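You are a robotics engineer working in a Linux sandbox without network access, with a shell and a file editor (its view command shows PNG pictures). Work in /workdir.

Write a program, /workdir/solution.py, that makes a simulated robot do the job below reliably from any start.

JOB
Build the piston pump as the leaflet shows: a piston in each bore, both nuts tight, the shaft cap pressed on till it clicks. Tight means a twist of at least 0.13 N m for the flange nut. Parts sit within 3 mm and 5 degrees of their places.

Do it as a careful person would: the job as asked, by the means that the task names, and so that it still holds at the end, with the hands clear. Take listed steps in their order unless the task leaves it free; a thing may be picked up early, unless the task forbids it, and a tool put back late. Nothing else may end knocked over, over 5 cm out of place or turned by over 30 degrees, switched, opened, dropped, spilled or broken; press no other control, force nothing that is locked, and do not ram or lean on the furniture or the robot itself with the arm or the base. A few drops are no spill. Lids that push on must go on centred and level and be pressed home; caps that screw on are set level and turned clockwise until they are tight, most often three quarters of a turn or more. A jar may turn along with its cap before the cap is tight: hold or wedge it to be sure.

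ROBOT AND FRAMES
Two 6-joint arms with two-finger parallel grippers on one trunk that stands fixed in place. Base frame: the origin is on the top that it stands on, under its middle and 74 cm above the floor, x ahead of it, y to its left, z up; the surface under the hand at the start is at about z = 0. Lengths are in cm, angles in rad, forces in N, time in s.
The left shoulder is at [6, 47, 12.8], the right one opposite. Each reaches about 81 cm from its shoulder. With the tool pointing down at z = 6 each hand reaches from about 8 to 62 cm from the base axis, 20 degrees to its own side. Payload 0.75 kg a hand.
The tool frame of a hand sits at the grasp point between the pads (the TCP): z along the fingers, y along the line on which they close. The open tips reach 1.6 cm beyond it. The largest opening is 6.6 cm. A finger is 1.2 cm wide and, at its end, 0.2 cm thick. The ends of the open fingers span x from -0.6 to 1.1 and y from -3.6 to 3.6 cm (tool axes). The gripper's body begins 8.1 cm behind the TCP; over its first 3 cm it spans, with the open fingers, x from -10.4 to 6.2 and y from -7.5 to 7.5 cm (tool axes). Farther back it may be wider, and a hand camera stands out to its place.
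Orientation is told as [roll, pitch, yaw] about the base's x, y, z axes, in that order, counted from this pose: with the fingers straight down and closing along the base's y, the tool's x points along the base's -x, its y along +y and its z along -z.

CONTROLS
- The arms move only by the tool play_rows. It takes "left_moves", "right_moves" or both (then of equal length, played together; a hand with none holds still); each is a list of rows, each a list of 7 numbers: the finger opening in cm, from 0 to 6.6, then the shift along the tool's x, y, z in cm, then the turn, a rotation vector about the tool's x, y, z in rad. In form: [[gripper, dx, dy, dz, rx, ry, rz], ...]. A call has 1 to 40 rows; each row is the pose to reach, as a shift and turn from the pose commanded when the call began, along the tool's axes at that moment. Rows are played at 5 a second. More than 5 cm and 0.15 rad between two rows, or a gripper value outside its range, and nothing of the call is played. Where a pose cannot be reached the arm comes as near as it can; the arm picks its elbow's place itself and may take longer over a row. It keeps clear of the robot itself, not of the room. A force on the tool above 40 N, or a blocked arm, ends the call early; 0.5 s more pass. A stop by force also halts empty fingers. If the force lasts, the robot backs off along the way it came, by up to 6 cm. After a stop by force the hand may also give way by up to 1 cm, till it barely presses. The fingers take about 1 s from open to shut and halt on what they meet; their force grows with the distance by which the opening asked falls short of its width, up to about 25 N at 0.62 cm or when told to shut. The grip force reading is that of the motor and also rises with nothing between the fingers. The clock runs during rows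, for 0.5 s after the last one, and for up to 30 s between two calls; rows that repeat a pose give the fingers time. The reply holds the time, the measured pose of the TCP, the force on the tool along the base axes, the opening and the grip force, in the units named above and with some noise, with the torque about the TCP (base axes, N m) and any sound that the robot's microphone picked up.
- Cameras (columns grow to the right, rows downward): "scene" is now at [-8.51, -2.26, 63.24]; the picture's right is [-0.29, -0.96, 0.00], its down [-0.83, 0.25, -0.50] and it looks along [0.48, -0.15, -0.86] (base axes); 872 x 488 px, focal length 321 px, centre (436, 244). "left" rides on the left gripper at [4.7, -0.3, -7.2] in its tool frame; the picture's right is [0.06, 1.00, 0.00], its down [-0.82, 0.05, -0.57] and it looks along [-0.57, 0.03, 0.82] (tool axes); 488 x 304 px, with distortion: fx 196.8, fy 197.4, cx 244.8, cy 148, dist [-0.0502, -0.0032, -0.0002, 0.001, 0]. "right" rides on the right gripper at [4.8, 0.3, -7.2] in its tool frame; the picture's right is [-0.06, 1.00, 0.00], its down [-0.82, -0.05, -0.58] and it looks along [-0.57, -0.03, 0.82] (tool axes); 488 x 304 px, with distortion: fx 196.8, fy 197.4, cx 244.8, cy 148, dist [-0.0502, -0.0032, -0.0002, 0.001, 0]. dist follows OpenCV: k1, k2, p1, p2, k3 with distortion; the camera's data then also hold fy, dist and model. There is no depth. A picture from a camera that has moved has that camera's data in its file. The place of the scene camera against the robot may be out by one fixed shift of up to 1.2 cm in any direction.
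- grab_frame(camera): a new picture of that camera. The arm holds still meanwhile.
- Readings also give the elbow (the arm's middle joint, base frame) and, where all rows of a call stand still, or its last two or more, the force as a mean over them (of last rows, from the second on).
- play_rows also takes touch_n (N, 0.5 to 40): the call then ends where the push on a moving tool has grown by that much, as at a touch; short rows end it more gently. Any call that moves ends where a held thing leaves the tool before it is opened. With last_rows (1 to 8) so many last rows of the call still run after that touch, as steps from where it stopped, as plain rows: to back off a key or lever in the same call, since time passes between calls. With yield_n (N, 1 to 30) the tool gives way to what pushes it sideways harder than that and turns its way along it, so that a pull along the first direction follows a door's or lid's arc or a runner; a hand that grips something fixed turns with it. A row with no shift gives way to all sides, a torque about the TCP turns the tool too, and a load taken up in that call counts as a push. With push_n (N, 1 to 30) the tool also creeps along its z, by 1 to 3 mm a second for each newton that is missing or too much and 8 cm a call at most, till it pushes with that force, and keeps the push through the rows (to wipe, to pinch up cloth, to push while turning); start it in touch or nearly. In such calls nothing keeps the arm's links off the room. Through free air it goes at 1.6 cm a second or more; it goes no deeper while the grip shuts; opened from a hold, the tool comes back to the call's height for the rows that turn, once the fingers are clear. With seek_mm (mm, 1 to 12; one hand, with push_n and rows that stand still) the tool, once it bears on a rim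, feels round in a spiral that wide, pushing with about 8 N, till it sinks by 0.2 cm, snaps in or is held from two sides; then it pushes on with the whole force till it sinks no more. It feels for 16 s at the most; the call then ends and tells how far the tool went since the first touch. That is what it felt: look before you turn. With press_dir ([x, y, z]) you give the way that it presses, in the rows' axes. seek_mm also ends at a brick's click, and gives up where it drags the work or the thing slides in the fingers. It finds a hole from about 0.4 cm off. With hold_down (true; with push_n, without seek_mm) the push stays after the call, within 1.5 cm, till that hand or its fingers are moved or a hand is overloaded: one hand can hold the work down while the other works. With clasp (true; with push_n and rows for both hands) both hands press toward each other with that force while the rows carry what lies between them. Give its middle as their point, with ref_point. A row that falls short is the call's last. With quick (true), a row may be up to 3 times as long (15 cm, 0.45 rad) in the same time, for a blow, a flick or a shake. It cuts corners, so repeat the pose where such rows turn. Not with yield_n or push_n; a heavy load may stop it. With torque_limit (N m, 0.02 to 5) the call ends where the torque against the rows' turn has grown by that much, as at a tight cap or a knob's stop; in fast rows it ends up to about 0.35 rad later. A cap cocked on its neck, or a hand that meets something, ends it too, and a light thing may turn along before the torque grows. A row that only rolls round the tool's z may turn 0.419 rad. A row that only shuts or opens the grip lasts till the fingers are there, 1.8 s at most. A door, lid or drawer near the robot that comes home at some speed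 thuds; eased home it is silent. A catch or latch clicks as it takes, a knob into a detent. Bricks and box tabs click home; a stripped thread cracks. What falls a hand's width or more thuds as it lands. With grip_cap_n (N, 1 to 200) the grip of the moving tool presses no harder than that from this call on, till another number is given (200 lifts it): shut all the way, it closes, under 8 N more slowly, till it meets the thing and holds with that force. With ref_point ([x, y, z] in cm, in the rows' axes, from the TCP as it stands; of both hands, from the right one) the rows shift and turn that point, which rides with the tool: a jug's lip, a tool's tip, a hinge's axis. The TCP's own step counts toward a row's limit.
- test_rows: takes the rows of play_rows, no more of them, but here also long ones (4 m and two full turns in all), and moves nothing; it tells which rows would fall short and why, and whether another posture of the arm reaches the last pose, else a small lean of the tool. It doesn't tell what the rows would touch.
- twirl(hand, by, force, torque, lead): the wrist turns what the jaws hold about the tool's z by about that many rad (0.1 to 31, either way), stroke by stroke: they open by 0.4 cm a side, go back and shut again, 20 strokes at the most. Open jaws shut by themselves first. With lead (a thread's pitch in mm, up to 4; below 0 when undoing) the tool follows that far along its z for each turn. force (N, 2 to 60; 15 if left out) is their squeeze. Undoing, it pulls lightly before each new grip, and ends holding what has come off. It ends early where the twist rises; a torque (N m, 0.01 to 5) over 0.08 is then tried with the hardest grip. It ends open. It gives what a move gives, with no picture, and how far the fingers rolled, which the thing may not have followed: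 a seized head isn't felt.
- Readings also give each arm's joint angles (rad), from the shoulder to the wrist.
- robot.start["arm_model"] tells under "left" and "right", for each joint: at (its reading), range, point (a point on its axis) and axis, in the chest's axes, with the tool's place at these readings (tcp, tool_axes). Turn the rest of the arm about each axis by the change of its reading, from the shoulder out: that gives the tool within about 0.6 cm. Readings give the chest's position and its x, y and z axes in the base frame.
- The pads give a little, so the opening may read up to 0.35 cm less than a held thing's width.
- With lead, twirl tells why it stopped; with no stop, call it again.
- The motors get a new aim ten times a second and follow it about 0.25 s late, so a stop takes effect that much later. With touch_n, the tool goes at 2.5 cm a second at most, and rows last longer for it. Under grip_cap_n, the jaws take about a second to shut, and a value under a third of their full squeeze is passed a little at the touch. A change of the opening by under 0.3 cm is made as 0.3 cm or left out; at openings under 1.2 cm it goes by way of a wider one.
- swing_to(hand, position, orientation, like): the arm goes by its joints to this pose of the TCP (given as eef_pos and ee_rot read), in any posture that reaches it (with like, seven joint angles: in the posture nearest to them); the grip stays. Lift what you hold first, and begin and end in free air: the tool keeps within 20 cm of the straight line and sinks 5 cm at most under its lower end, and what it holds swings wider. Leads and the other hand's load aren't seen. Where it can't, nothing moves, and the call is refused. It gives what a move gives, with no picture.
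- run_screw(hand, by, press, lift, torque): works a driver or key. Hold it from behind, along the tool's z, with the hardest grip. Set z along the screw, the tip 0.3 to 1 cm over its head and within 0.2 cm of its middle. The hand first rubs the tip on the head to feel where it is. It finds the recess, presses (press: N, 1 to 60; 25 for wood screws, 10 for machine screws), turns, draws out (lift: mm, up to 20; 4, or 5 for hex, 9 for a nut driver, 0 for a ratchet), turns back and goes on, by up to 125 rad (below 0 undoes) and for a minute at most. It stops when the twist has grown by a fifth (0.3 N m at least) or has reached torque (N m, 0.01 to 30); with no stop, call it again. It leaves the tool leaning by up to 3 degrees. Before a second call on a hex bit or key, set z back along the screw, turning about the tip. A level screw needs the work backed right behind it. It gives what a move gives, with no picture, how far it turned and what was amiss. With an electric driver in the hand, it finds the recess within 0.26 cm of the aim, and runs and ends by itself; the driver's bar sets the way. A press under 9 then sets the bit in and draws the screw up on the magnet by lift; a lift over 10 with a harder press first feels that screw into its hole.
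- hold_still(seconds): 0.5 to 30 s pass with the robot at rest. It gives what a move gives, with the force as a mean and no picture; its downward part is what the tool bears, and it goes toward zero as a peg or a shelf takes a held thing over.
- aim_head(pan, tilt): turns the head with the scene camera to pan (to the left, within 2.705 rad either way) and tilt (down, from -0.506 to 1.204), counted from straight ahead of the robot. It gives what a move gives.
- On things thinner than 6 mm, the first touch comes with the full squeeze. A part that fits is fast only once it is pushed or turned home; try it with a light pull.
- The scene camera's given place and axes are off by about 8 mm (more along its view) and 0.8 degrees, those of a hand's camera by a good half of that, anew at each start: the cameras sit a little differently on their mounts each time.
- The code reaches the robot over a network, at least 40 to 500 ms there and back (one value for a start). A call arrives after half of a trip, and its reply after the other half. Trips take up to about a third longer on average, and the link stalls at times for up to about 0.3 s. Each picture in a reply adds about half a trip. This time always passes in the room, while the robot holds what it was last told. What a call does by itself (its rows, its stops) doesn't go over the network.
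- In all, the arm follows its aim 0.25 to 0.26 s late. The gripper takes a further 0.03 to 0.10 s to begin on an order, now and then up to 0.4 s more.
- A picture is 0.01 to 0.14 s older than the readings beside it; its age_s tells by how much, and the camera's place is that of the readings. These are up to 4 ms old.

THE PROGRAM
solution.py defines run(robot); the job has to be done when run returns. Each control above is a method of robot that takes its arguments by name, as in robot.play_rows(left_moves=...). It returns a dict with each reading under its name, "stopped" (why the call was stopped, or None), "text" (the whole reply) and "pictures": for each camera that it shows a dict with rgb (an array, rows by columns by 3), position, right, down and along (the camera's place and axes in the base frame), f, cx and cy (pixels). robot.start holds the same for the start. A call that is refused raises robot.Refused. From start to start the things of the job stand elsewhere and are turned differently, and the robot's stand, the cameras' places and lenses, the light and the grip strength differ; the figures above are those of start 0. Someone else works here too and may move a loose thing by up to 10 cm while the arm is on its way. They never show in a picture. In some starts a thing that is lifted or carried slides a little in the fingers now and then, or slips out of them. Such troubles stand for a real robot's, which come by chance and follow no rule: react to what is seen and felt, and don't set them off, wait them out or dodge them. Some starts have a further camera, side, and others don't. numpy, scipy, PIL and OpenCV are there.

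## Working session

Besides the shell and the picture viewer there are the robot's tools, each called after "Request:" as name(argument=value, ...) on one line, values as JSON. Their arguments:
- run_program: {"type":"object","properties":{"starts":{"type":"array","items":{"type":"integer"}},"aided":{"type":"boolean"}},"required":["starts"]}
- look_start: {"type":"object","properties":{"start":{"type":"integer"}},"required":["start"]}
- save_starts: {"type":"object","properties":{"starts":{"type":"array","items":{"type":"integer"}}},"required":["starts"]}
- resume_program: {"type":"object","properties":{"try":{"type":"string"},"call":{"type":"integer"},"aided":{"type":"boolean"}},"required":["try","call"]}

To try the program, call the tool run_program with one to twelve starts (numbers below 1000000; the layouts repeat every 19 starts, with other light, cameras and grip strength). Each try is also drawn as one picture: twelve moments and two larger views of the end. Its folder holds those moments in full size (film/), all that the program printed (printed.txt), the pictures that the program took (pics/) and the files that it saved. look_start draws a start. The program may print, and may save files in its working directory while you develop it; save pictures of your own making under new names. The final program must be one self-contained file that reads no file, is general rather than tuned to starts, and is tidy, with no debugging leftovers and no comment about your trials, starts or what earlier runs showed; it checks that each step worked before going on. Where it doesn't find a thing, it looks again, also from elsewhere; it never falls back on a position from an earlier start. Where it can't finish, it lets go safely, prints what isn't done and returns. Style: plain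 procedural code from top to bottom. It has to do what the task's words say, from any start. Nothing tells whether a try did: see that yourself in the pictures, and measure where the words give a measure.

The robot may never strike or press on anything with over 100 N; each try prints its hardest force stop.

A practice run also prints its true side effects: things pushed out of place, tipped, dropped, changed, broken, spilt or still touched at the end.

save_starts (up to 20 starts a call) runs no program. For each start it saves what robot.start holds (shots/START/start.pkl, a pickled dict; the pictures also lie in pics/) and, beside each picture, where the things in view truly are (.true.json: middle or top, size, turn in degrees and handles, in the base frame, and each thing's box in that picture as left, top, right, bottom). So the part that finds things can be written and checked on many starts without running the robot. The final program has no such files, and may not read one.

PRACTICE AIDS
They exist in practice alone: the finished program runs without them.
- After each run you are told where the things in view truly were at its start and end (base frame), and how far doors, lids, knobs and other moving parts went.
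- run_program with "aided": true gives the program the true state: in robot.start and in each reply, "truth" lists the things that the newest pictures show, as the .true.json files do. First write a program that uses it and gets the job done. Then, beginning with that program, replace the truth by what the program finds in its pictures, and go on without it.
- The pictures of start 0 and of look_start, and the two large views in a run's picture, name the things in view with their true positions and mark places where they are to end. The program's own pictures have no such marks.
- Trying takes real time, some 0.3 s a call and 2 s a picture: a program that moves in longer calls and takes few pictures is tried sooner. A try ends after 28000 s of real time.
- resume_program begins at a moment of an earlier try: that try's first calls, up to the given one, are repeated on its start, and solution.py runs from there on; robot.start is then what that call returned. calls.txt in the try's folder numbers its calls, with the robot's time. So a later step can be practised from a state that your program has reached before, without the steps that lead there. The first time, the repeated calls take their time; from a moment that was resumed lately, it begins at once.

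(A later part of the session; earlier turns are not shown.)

View /tmp/a.png

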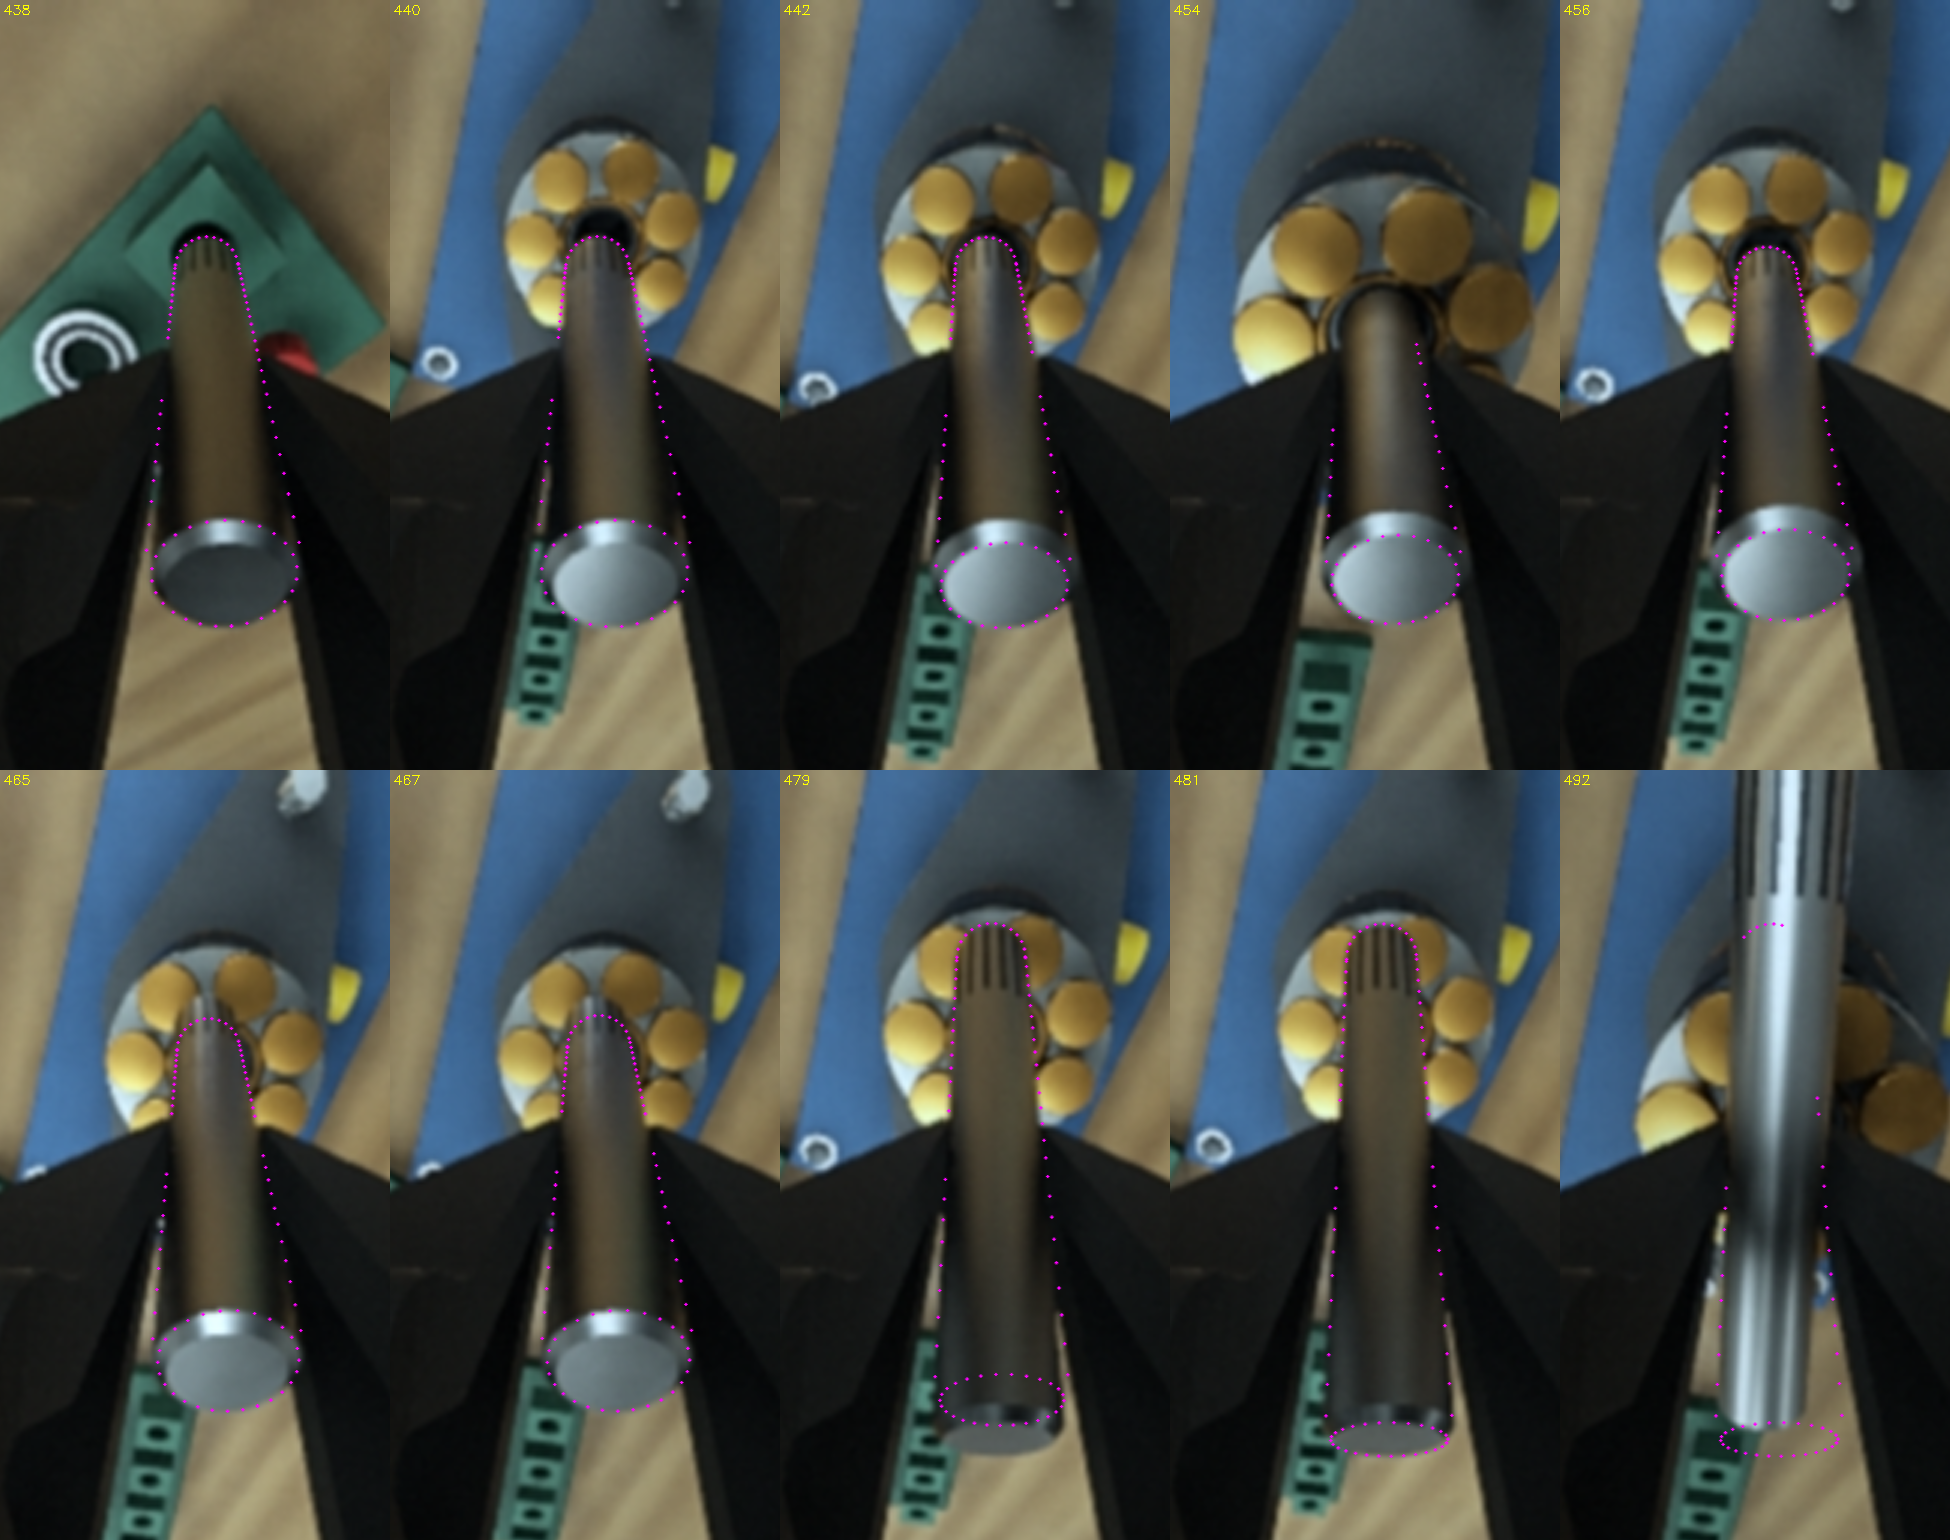

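```bash
cd /workdir/dev; ls; wc -l src/*.py; cat e52.py
```

```text
crop.py
d1.py
d10.py
d2.py
d3.py
d4.py
d5.py
d6.py
d7.py
d8.py
d9.py
dl.py
e1.py
e10.py
e11.py
e12.py
e13.py
e14.py
e15.py
e16.py
e17.py
e18.py
e19.py
e2.py
e20.py
e21.py
e22.py
e23.py
e24.py
e25.py
e26.py
e27.py
e28.py
e29.py
e3.py
e30.py
e31.py
e32.py
e33.py
e34.py
e35.py
e36.py
e37.py
e38.py
e39.py
e40.py
e41.py
e42.py
e43.py
e44.py
e45.py
e46.py
e47.py
e48.py
e49.py
e50.py
e51.py
e52.py
ed.py
f1.py
f2.py
final_v19.py
final_v20.py
g1.py
g2.py
g20.py
g21.py
g22.py
g3.py
g4.py
g5.py
g6.py
g7.py
g8.py
g9.py
h1.py
h2.py
harness.py
holds.py
ins.py
k1.py
k2.py
k3.py
k4.py
k5.py
kin.py
lib.py
mc.py
mk.sh
mont.py
o1.py
o2.py
o3.py
o4.py
o5.py
o6.py
o7.py
off.py
p.json
p1.py
p10.py
p11.py
p12.py
p13.py
p14.py
p15.py
p16.py
p17.py
p18.py
p19.py
p2.py
p20.py
p21.py
p22.py
p23.py
p3.py
p4.py
p5.py
p6.py
p7.py
p8.py
p9.py
pd.py
pl.py
pw.py
q1.py
q2.py
q3.py
q4.py
q5.py
q6.py
r1.py
r10.py
r11.py
r12.py
r13.py
r14.py
r2.py
r3.py
r4.py
r5.py
r6.py
r7.py
r8.py
r9.py
redo.py
redo_r.py
replay.py
res.py
res2.py
rot.py
s1.py
s2.py
s3.py
s4.py
src
src_v1
src_v10
src_v11
src_v12
src_v13
src_v14
src_v15
src_v16
src_v17
src_v18
src_v19
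src_v2
src_v20
src_v3
src_v4
src_v5
src_v6
src_v7
src_v8
src_v9
stat2.py
stat3.py
t1.py
t10.py
t11.py
t2.py
t20.py
t3.py
t4.py
t5.py
t6.py
tr.sh
u1.py
und.py
upto.py
v1.py
v2.py
v3.py
v4.py
v5.py
x1.py
x2.py
x3.py
x4.py
xlib.py
   244 src/a_geometry.py
   310 src/b_arm.py
   258 src/c_vision.py
   233 src/d_find.py
   314 src/e_plan.py
   326 src/f_search.py
   466 src/g_work.py
   172 src/h_special.py
    54 src/i_main.py
  2377 total
from ed import *
sub('a_geometry.py',"ring(0.72, 10.78) + ring(0.75, 0.05)","ring(0.72, 10.78) + ring(0.79, 0.1)")
sub('g_work.py','''def check_hold(name, share, seat=None):
    """Sees how a part sits in the fingers, and where it is against its seat."""''','''def check_hold(name, share, seat=None, guided=False):
    """Sees how a part sits in the fingers, and where it is against its seat. One that a bore guides cannot have swung."""''')
sub('g_work.py','''    shifts = [about(inv(pose) @ frame(pose[:3, 3]), SAGGED), about(pads, SLIPPED)]
    return track(view, name, *shifts, *[SLID] * (name == 'shaft'))''','''    shifts = [about(inv(pose) @ frame(pose[:3, 3]), SAGGED)] + [about(pads, SLIPPED)] * (not guided)
    return track(view, name, *shifts, *[SLID] * (name == 'shaft'))''')
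sub('g_work.py','''        sure = check_hold(name, 0.5) or off_seat''','''        guided = name == 'shaft' and off_seat(name, seat)[2, 3] < seat.gate - 1.5
        sure = check_hold(name, 0.5, None, guided) or off_seat''')
sub('g_work.py','''    held = inv(pose_of(hand)) @ pose_of(name)
''','''    held, over_shaft = inv(pose_of(hand)) @ pose_of(name), name == 'housing' and on_pump(name)
''')
sub('g_work.py','''    if strain(name, hand, pose_of(hand)) > 2.5:
        heave(hand)
    else:
        slide(hand, raised(pose_of(hand), 4.0), 1.0)''','''    if strain(name, hand, pose_of(hand)) > 2.5 and not over_shaft:
        heave(hand)
    else:
        slide(hand, raised(pose_of(hand), 13.5 if over_shaft else 4.0), 1.0)''')
sub('g_work.py','''def is_seated(name, seat):''','''def check_ears():
    """Close up, the housing's ears are out of the picture, and the rest of it fits however it is turned. So every turn
    is tried on a picture from farther off."""
    body, view = BODIES['housing'], look_at(pose_of('housing')[:3, 3], 20)
    fit(view, 'base', 0.5)
    doubt = SEATED if body['parent'] else NUDGED
    places = [(1, place_body, body['parent'], body['pose'] @ upright(yaw=turn), doubt) for turn in np.arange(16) * np.pi / 16]
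    lose('housing')
    if not choose_place(view, 'housing', places, 0.4):
        raise Mishap('housing')


def is_seated(name, seat):''')
sub('g_work.py',"{'valve plate': 0.055, 'retainer': 0.08}","{'valve plate': 0.055, 'retainer': 0.08, 'housing': 0.25}")
sub('g_work.py','''            if is_seated(name, seat):
                return
''','''            if name == 'housing' and not is_lying(pose_of(name)):
                check_ears()
            if is_seated(name, seat):
                return
''')
```

```bash
cd /workdir/dev; cat src/g_work.py
```

```text
# ---------------------------------------------------------------- taking and putting

IN_GRIP = np.array([0.05, 0.03, 0.06, 0.012, 0.03, 0.015])
SAGGED = (0.03, 0.03, 0.6, 0.005, 0.005, 0.005)
SLID = (0.03, 0.03, 2.0, 0.01, 0.01, 0.01)
SLIPPED = (0.3, 0.03, 0.5, 0.02, 0.2, 0.06)
IN_PLACE = np.array([0.05, 0.05, 0.03, 0.008, 0.008, 0.03])
ASKEW = (0.25, 0.25, 0.4, 0.08, 0.08, 0.1)
PLAY = {'shaft': (0.5, 0.5, 1, 2.5, 2.5, 1), 'piston': (1.5, 1.5, 2, 8, 8, 0.1), 'nut': (1, 1, 2, 3, 3, 3)}
# How far the loose parts of the pump may shift whenever it is touched.
WOBBLE = {'barrel': (0.025, 0.025, 0, 0, 0, 0.015), 'collar': (0.02, 0.02, 0, 0, 0, 0),
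          'retainer': (0.025, 0.025, 0, 0.004, 0.004, 0.06), 'shaft': (0.025, 0.025, 0, 0.005, 0.005, 0.015)}
# How far a part is pushed past what stops it.
OVERSHOOT = {'valve plate': 0.7, 'thrust plate': 0.7, 'piston': 1.15, 'bearing': 2.6, 'nut': 0.8, 'cap': 2.0}
# How far a part may be left to slide down its guide by itself.
DROPS = {'thrust plate': 0.5}
# The opening at which the fingertips press the bearing on either side of the shaft, and the lean at which it wedges.
STRADDLE, COCKED = 2.3, 0.15
SOCKETS = {'piston rack': 1.8, 'shaft rack': 2.8}
# Where to aim, try after try, ahead and aside of a seat: the camera tells least well how far ahead a part is.
RETRIES = ((0, 0), (-0.1, 0), (0.1, 0), (0, 0.1), (0, -0.1), (-0.2, 0), (0.2, 0))
# A place for a part: what carries it, its pose on that, the height over it at which it meets the first rim, and the
# height at which it is let go if it is then pressed or screwed home.
Seat = namedtuple('Seat', 'carrier pose gate release', defaults=[0])


def resting_pose(name):
    pose = pose_of(name)
    return pose if lean_of(pose) > 0.12 else levelled(pose)


def seat_pose(seat):
    return levelled(pose_of(seat.carrier)) @ seat.pose


def off_seat(name, seat):
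    return inv(seat.pose) @ relative(name, seat.carrier)[0]


def tops_of(names):
    return np.array([moved(pose_of(name), np.array([0, 0, part_of(name).height])) for name in names])


def on_pump(name):
    return name in BODIES and BODIES[name]['parent'] in ('base', 'barrel')


def refit_round(view, seat):
    """Fits what carries a seat, and on the pump also the parts that guide the next ones."""
    if seat.carrier in RACKS:
        track(view, seat.carrier, NUDGED)
    else:
        guides = 'retainer' if on_pump('retainer') else 'collar', 'barrel', 'shaft', 'housing'
        for name in ('base', *filter(on_pump, guides)):
            # Without its tip, the shaft's flanks say next to nothing about how it leans.
            if name != 'shaft' or visible_edges(view, name)[0][:, 2].max(initial=0) > 10.7:
                fit(view, name, 0.5)


def loosen_pump():
    for name in filter(on_pump, WOBBLE):
        loosen(name, WOBBLE[name])


def check_place(hand, name):
    """Makes sure that a part still stands where it was seen."""
    view, parent = look(hand), BODIES[name]['parent']
    fit(view, hand + ' fingers')
    if parent in RACKS and visible_edges(view, parent)[1] > 0.2 and not track(view, parent, NUDGED):
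        raise Mishap(parent)
    if not track(view, name, NUDGED * (0.4 if parent else 1)) and not has_toppled(name):
        raise Mishap(name)


def check_hold(name, share, seat=None, guided=False):
    """Sees how a part sits in the fingers, and where it is against its seat. One that a bore guides cannot have swung."""
    view, pose = look(BODIES[name]['parent']), pose_of(name)
    if seat:
        refit_round(view, seat)
    pads = inv(BODIES[name]['pose']) @ frame(TIP - (0, 0, part_of(name).depth))
    loosen(name, about(pads, IN_GRIP * share))
    shifts = [about(inv(pose) @ frame(pose[:3, 3]), SAGGED)] + [about(pads, SLIPPED)] * (not guided)
    return track(view, name, *shifts, *[SLID] * (name == 'shaft'))


def take(name, hand, grip):
    arm, part = ARMS[hand], part_of(name)

    def above(height):
        return raised(resting_pose(name) @ grip, height)
    clear = 1.3 if is_lying(pose_of(name)) else part.height - part.pinch + part.depth
    arm['opening'], STATE['aimed'] = part.opening, above(0)
    # A tilted hand has to stand back to see the part.
    height, pointing = max(clear + 3.2, SAFE_HEIGHT - moved(above(0), TIP)[2]), above(0)[:3, 2]
    back = max(0, height / -pointing[2] - 4 / (norm(pointing[:2]) + 1e-6)) * (above(0)[2, 0] < 0)
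    travel(hand, frame(pointing * (-back, -back, 0)) @ above(height))
    check_place(hand, name)
    if back:
        travel(hand, above(clear + 3.2))
    use_trim(hand, 'take', BODIES[name]['parent'] or name)
    dive(hand, above(clear + 1.0), TIP)
    check_place(hand, name)
    line_up(hand, above(0.08), TIP, 0.11, max(2.2, clear + 1))
    set_grip(hand, 0)
    if abs(arm['width'] + 0.1 - part.width) > 0.33:
        raise Mishap(name)
    held, over_shaft = inv(pose_of(hand)) @ pose_of(name), name == 'housing' and on_pump(name)
    place_body(name, hand, frame((0, -moved(held, np.array([0, 0, part.pinch]))[1], 0)) @ held, np.zeros(6))
    arm['held'] = name
    STATE['stock'].discard(name)
    if strain(name, hand, pose_of(hand)) > 2.5 and not over_shaft:
        heave(hand)
    else:
        slide(hand, raised(pose_of(hand), 13.5 if over_shaft else 4.0), 1.0)
    check_hold(name, 1)


def aim(name, seat, height):
    """The tool's pose that holds a part this high over its seat, in line with what guides it there."""
    pose = raised(seat_pose(seat), height)
    if seat.carrier == 'barrel' and on_pump('shaft'):
        shaft = pose_of('shaft')
        pose[:2, 3] = (shaft[:3, 3] + shaft[:3, 2] * min(10.8, pose[2, 3] - shaft[2, 3]))[:2]
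    elif seat.carrier == 'barrel' and name == 'retainer':
        pose[:2, 3] = pose_of('collar')[:2, 3]
    elif seat.carrier == 'barrel' and kind_of(name) == 'piston':
        holes = moved(pose_of('retainer'), np.array([(*polar(BORE_CIRCLE, k * TURN / 7), 0.4) for k in range(7)]))
        pose[:2, 3] += 0.7 * (holes[norm(holes - pose[:3, 3], axis=1).argmin()] - pose[:3, 3])[:2]
    return pose @ inv(BODIES[name]['pose'])


def foot_of(name):
    return BODIES[name]['pose'][:3, 3]


def retainer_tilt(name):
    """The retainer rocks on its collar under the lightest touch, so its tilt tells when a piston bears on it."""
    view, cov = look(BODIES[name]['parent']), STATE['cov'].copy()
    x, y = relative(name, 'retainer')[0][:2, 3]
    pivot = upright(yaw=np.arctan2(y, x)) @ upright(1.49)
    loosen('retainer', about(pivot, (0.04, 0.04, 0.005, 0.02, 0.1, 0.03)))
    found = best_fit(view, 'retainer')
    STATE['cov'] = cov
    if found['merit'] < 0.4:
        return 1.0
    return twist(inv(relative('retainer', view['camera'])[0] @ pivot) @ found['pose'] @ pivot)[4]


def stand_piston(name, seat):
    """Sets a piston's foot into the mouth of its hole. The arm's own creep does the last millimetres."""
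    hand, goal = BODIES[name]['parent'], aim(name, seat, seat.release)
    outward = np.array([*polar(0.2, bearing_from(hand, goal[:3, 3])), 1])
    line_up(hand, frame(0.3 * outward) @ goal, foot_of(name), 0.055)
    for _ in range(10):
        height = -miss(hand, goal, foot_of(name))[2]
        if height < -0.06 or height < 0.14 and retainer_tilt(name) > 0.03:
            break
        wait(np.clip((height - 0.1) * 20, 1, 4))


def has_entered(name, seat, lean):
    """Whether a part is on its seat, or far enough in to be pressed or screwed home."""
    off, lead_in = off_seat(name, seat), 0.35 if name == 'bearing' else 0.55
    highest = max(seat.release + 0.33, min(seat.gate - lead_in, seat.release + 2.4) if seat.release else 0)
    return norm(off[:2, 3]) < 0.4 + 0.04 * (seat.pose @ off)[2, 3] and off[2, 3] < highest and lean_of(off) < lean


def bears_on_rim(name, seat, attempt):
    """Whether a flat part or a piston has landed on the rim. Pushing would only turn it in the fingers."""
    sinks = {'piston': 0.18, 'bearing': 0.135 - 0.015 * attempt, **dict.fromkeys(RACKS['plate rack'], 0.27)}
    return seat.carrier and off_seat(name, seat)[2, 3] > seat.gate - sinks.get(kind_of(name), -np.inf)


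def size_up(name, seat):
    """Brings a part over its seat for a look at both. The bearing is held a little past the shaft, whose tip it would hide."""
    travel(BODIES[name]['parent'], aim(name, seat, headroom(name, seat) + 3.0) @ frame((-2.0 * (name == 'bearing'), 0, 0)))
    check_hold(name, 0.25, seat)


def insert(name, seat):
    """Lines a part up over the first rim on its way, dives through it and goes on down."""
    hand, bottom, gripped = BODIES[name]['parent'], max(seat.release, 0.1), BODIES[name]['pose']
    # The arm gives way forward under load. That frees a ring that was aimed short, and jams one that went too far.
    short = {'piston': 0, 'retainer': 0, 'bearing': 0.07}.get(kind_of(name), 0.035)
    for attempt, (ahead, aside) in enumerate(RETRIES):
        offset = frame(about_z(bearing_from(hand, pose_of(name)[:3, 3])) @ (ahead - short, aside, 0))
        line_up(hand, offset @ aim(name, seat, seat.gate + 0.3), foot_of(name), 0.07 if seat.gate else 0.3)
        entry = offset @ aim(name, seat, max(seat.gate - 0.6, bottom - 0.05))
        dive(hand, entry, foot_of(name), learn=False)
        for _ in range(3 * (name != 'bearing')):
            if bears_on_rim(name, seat, attempt):
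                sway(hand, entry, foot_of(name))
        pushed = off_seat(name, seat)[2, 3] > bottom + 0.1 and name != 'retainer' and not bears_on_rim(name, seat, attempt)
        if pushed:
            overshoot = OVERSHOOT.get(kind_of(name), 1.2) * (1 + 0.08 * attempt)
            push_down(hand, offset @ aim(name, seat, bottom), foot_of(name), overshoot)
            ease(hand)
        guided = name == 'shaft' and off_seat(name, seat)[2, 3] < seat.gate - 1.5
        sure = check_hold(name, 0.5, None, guided) or off_seat(name, seat)[2, 3] < bottom + 0.2
        if sure and has_entered(name, seat._replace(pose=raised(seat.pose, DROPS.get(name, 0))), 0.15):
            return
        # A bearing that was pushed may have wedged. Pulled back, it would take the shaft along.
        if pushed and name == 'bearing':
            return
        slide(hand, raised(pose_of(hand), seat.gate + 1.2 - off_seat(name, seat)[2, 3]), 1.0)
        get_in_step(hand)
        loosen_pump()
        if not check_hold(name, 1, seat) or lean_of(inv(gripped) @ BODIES[name]['pose']) > 0.3:
            break
        if not in_range(motor_angles(hand, aim(name, seat, seat.gate + 2.5))):
            break
        if name == 'bearing':
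            size_up(name, seat)
    raise Mishap(name)


def let_go(hand, opening, rise):
    ARMS[hand]['held'], height = None, pose_of(hand)[2, 3]
    set_grip(hand, opening)
    slide(hand, raised(pose_of(hand), rise + max(0, height - pose_of(hand)[2, 3])), 1.0)


def headroom(name, seat):
    """How high over its seat a part has to come in: the housing passes over the whole shaft."""
    return 12.4 if name == 'housing' and seat.carrier else seat.gate


def check_rest(hand, name, seat):
    """Sees how a part has come to rest."""
    view = look(hand)
    if seat.carrier:
        fit(view, 'base' if on_pump(name) else seat.carrier, 0.5)
    seen = track(view, name, ASKEW)
    refit_round(view, seat)
    return seen and off_seat(name, seat)[2, 3] > -0.5


def put(name, seat):
    hand, entry = BODIES[name]['parent'], headroom(name, seat)
    STATE['aimed'] = None
    size_up(name, seat)
    STATE['aimed'] = aim(name, seat, seat.release)
    use_trim(hand, 'put', kind_of(name), seat.carrier)
    dive(hand, aim(name, seat, entry + 0.9), foot_of(name))
    check_hold(name, 0 if kind_of(name) == 'piston' else 0.25, seat)
    if entry > seat.gate:
        lower(hand, aim(name, seat, seat.gate + 1.0), 0.6)
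        check_hold(name, 0.25, seat)
    if kind_of(name) == 'piston' and seat.release > seat.gate - 0.5:
        stand_piston(name, seat)
    else:
        insert(name, seat)
    height = max(seat.release, off_seat(name, seat)[2, 3] - 0.15) if seat.release else 0
    doubt = IN_PLACE * PLAY.get(kind_of(name), 1) if seat.carrier else (0.3, 0.3, 0.02, 0.002, 0.002, 0.05)
    place_body(name, seat.carrier, raised(seat.pose, height), doubt)
    part = part_of(name)
    let_go(hand, part.opening, part.height - part.pinch + 3)
    loosen_pump()
    seen = seat.release or check_rest(hand, name, seat)
    if entry - height > 4.5:
        slide(hand, raised(pose_of(hand), entry - height - 2), 1.0)
    if not seen:
        raise Mishap(name)


def carry(name, seat):
    """Takes a part to a seat with one hand, if one can reach both. Tells whether it could."""
    cost, hand, grip, turn = plan_move(name, resting_pose(name), seat)
    if cost < np.inf:
        take(name, hand, grip)
        put(name, seat._replace(pose=seat.pose @ turn))
    return cost < np.inf


def free_spots(name):
    """Poses on the table with room round them. Those that are roomy and near to both arms come first."""
    solids, corners, spots = obstacles([name])[1:], corners_of(name)[::3], []
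    for position in grid(np.arange(14, 57, 3), np.arange(-42, 43, 3), (0,)):
        for yaw in (0, TURN / 4) if part_of(name).symmetry == 2 else (0,):
            spot = upright(*position, yaw)
            room = clearance(moved(spot, corners), solids)
            if norm(position) > 20 and room > 1.5:
                spots.append((max(range_from(hand, position) for hand in HANDS) - 4 * room, spot))
    return [spot for _, spot in sorted(spots, key=lambda spot: spot[0])]


def hand_over(name, seat):
    """Stands a part on the table, at the place from which it is taken on to its seat most easily. Tells whether it could."""
    ways = []
    for spot in free_spots(name):
        cost = plan_move(name, resting_pose(name), Seat(None, spot, 0))[0]
        cost += plan_move(name, spot, seat)[0] if cost < np.inf else 0
        ways += [(cost, spot)] if cost < np.inf else []
        if len(ways) == 6:
            break
    return bool(ways) and carry(name, Seat(None, min(ways, key=lambda way: way[0])[1], 0))


def rake(name):
    """Draws a fallen part that cannot be gripped toward the open table, with the tips of the shut fingers."""
    if BODIES[name]['parent'] or name in STATE['stock']:
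        return
    corners, solids = moved(pose_of(name), corners_of(name)), obstacles([name])[1:]
    way = max((np.array([*polar(3, angle), 0]) for angle in SPINS),
              key=lambda step: clearance(corners + step / 6, solids) + 0.3 * clearance(corners + step, solids))
    middle = middle_of(name, pose_of(name))
    top = corners[np.argsort(norm(corners - middle, axis=1))[:len(corners) // 3], 2].max()
    hand, (tool,) = easiest([[tool_pose((*middle[:2], top), heading, tilt) @ frame(-TIP)]
                             for heading in SPINS[::3] for tilt in (*NEAR_TILTS, 0.6, 0.75)], 4, 0, [name])
    ARMS[hand]['opening'] = 0
    travel(hand, raised(tool, 4))
    use_trim(hand, 'rake')
    line_up(hand, raised(tool, 0.5), TIP, 0.15)
    lower(hand, raised(tool, -0.5))
    slide(hand, frame(way) @ raised(tool, -0.5), 0.5)
    slide(hand, raised(pose_of(hand), 3), 1.0)


def bring_out(name):
    """Brings a part that lies awkwardly into the open, gripped anywhere along it if it can be gripped at all."""
    source = pose_of(name)
    tools = [[source @ upright(z=-back) @ grip_on(name, source, spin, side * tilt)]
             for spin, side, tilt in grid(SPINS, (-1, 1), (1.0, 1.3, 1.6, 1.9, 2.15))
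             for back in ((0, 2, 3.6) if kind_of(name) in SLIM else (0,))]
    try:
        hand, (tool,) = easiest(tools, 4, part_of(name).opening, [name])
    except Mishap:
        rake(name)
    else:
        take(name, hand, inv(source) @ tool)
    recover(name)


def socket_for(name):
    """A free socket for a slim part, if its rack is known."""
    rack = rack_of(name)
    return kind_of(name) in SLIM and rack in BODIES and Seat(rack, vacancies(name)[0], SOCKETS[rack])


def stand_up(name, seat):
    """Stands a part up that has toppled: a slim one in its socket, any other on the table."""
    if kind_of(name) not in SLIM and hand_over(name, seat):
        lose(name)
    elif not socket_for(name) or not carry(name, socket_for(name)):
        bring_out(name)


def level(name, seat):
    """Rights a ring that has wedged askew on the shaft: one fingertip presses its high side until the other meets it too."""
    pose = pose_of(name)
    top, downhill = middle_of(name, pose) + (0, 0, part_of(name).height / 2), np.arctan2(pose[1, 2], pose[0, 2])
    hand, (tool,) = easiest([[tool_pose(top, downhill + side * turn, tilt) @ frame(-TIP)]
                             for side, turn, tilt in grid((1, -1), (1.25, 1.57, 1.9), TILTS)], 3.6, STRADDLE, [name])
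    ARMS[hand]['opening'], on_base = STRADDLE, inv(pose_of('base')) @ tool
    travel(hand, raised(tool, 3.6))
    refit_round(look(hand), seat)
    use_trim(hand, 'level')
    line_up(hand, raised(pose_of('base') @ on_base, 1.2), TIP, 0.1)
    push_down(hand, raised(pose_of('base') @ on_base, -0.3), TIP, 3.2)
    slide(hand, raised(pose_of(hand), top[2] + 3.6 - moved(pose_of(hand), TIP)[2]), 1.0)
    loosen_pump()
    lose(name)


def grounded(tool, points):
    return raised(tool, 0.1 - moved(tool, points)[:, 2].min())


def ways_to_lay(hand, points, solids):
    """Some poses of the tool, with their costs, that lay a slim part where it can be stood up in its socket."""
    name, here, ways = ARMS[hand]['held'], pose_of(hand), []
    for spot in free_spots(name):
        for spin in SPINS[::3]:
            tool = grounded(spot @ upright(yaw=spin) @ frame(-here[:3, 3]) @ here, points)
            cost = awkwardness(hand, tool, 3, points, solids) if clearance(moved(tool, points), solids[1:]) > 1.5 else np.inf
            cost += plan_move(name, tool @ BODIES[name]['pose'], socket_for(name))[0] if cost < np.inf else 0
            ways += [(cost, tool)] if cost < np.inf else []
        if len(ways) > 24:
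            break
    return ways


def ways_to_stand(hand, points, solids):
    """Poses of the tool, with their costs, that set a part on the table as upright as the arm can hold it."""
    name, here = ARMS[hand]['held'], pose_of(hand)
    tools = [grounded(tool_pose(spot[:3, 3], bearing_from(hand, spot[:3, 3]), tilt), points)
             for spot in free_spots(name)[::2] for tilt in (*FAR_TILTS, -0.3, -0.6, -0.8)]
    return [(awkwardness(hand, tool, 3, points, solids) + 0.03 * norm((tool - here)[:3, 3])
             + 6 * lean_of(tool @ BODIES[name]['pose']), tool) for tool in tools]


def set_down(hand):
    name = ARMS[hand]['held']
    solids, points = obstacles([name]), np.vstack([hull_points(ARMS[hand]['width'] + 1), held_points(hand)])
    ways = is_lying(pose_of(name)) and socket_for(name) and ways_to_lay(hand, points, solids)
    tool = min(ways or ways_to_stand(hand, points, solids), key=lambda way: way[0])[1]
    travel(hand, raised(tool, 4))
    use_trim(hand, 'set down')
    push_down(hand, tool, TIP, 0.7)
    ease(hand)


def recover(name):
    """Gets the hand clear after a mishap, and forgets the thing that it happened to."""
    hand = STATE['busy'] or 'left'
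    print(f'The {name}', 'has slipped out.' if has_let_slip(hand) else 'has to be found again.')
    if STATE['aimed'] is not None:
        STATE['shunned'], STATE['aimed'] = STATE['shunned'] + [STATE['aimed']], None
    if ARMS[hand]['held'] and not has_let_slip(hand):
        try:
            set_down(hand)
        except Mishap:
            pass
    lose(name)
    if name in STATE['stock'] and rack_of(name):
        STATE['stock'].discard(name)
        lose(rack_of(name))
    let_go(hand, max(ARMS[hand]['opening'], min(OPEN, ARMS[hand]['width'] + 1.2)), 4.0)
    loosen_pump()


def check_ears():
    """Close up, the housing's ears are out of the picture, and the rest of it fits however it is turned. So every turn
    is tried on a picture from farther off."""
    body, view = BODIES['housing'], look_at(pose_of('housing')[:3, 3], 20)
    fit(view, 'base', 0.5)
    doubt = SEATED if body['parent'] else NUDGED
    places = [(1, place_body, body['parent'], body['pose'] @ upright(yaw=turn), doubt) for turn in np.arange(16) * np.pi / 16]
    lose('housing')
    if not choose_place(view, 'housing', places, 0.4):
        raise Mishap('housing')


def is_seated(name, seat):
    turn = wrapped(yaw_of(off_seat(name, seat)), TURN / part_of(name).symmetry)
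    turned = abs(turn) > {'valve plate': 0.055, 'retainer': 0.08, 'housing': 0.25}.get(name, TURN)
    lean = {'piston': 0.2, 'bearing': COCKED}.get(kind_of(name), 0.09)
    return on_pump(name) and not turned and has_entered(name, seat, lean)


def install(name, seat):
    """Brings a part to its seat, from wherever it is or gets to."""
    STATE['shunned'], finds = [], []
    for _ in range(14):
        try:
            if name not in BODIES:
                find(name, seat, [place for k, place in enumerate(finds) if is_near(place, finds[:k], 2)])
                finds += [] if BODIES[name]['parent'] else [middle_of(name, pose_of(name))]
            if name == 'housing' and not is_lying(pose_of(name)):
                check_ears()
            if is_seated(name, seat):
                return
            if STATE['shunned'] and on_pump('shaft') and seat.carrier == 'barrel':
                refit_round(look_at(tops_of(['shaft'])[0], 6), seat)
            if is_lying(pose_of(name)):
                stand_up(name, seat)
            elif name == 'bearing' and on_pump(name) and lean_of(off_seat(name, seat)) >= COCKED:
                level(name, seat)
            elif not carry(name, seat) and not hand_over(name, seat):
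                rake(name)
                recover(name)
        except Mishap as mishap:
            recover(mishap.args[0])
    raise Stuck(f'the {name} could not be brought to its place')
```

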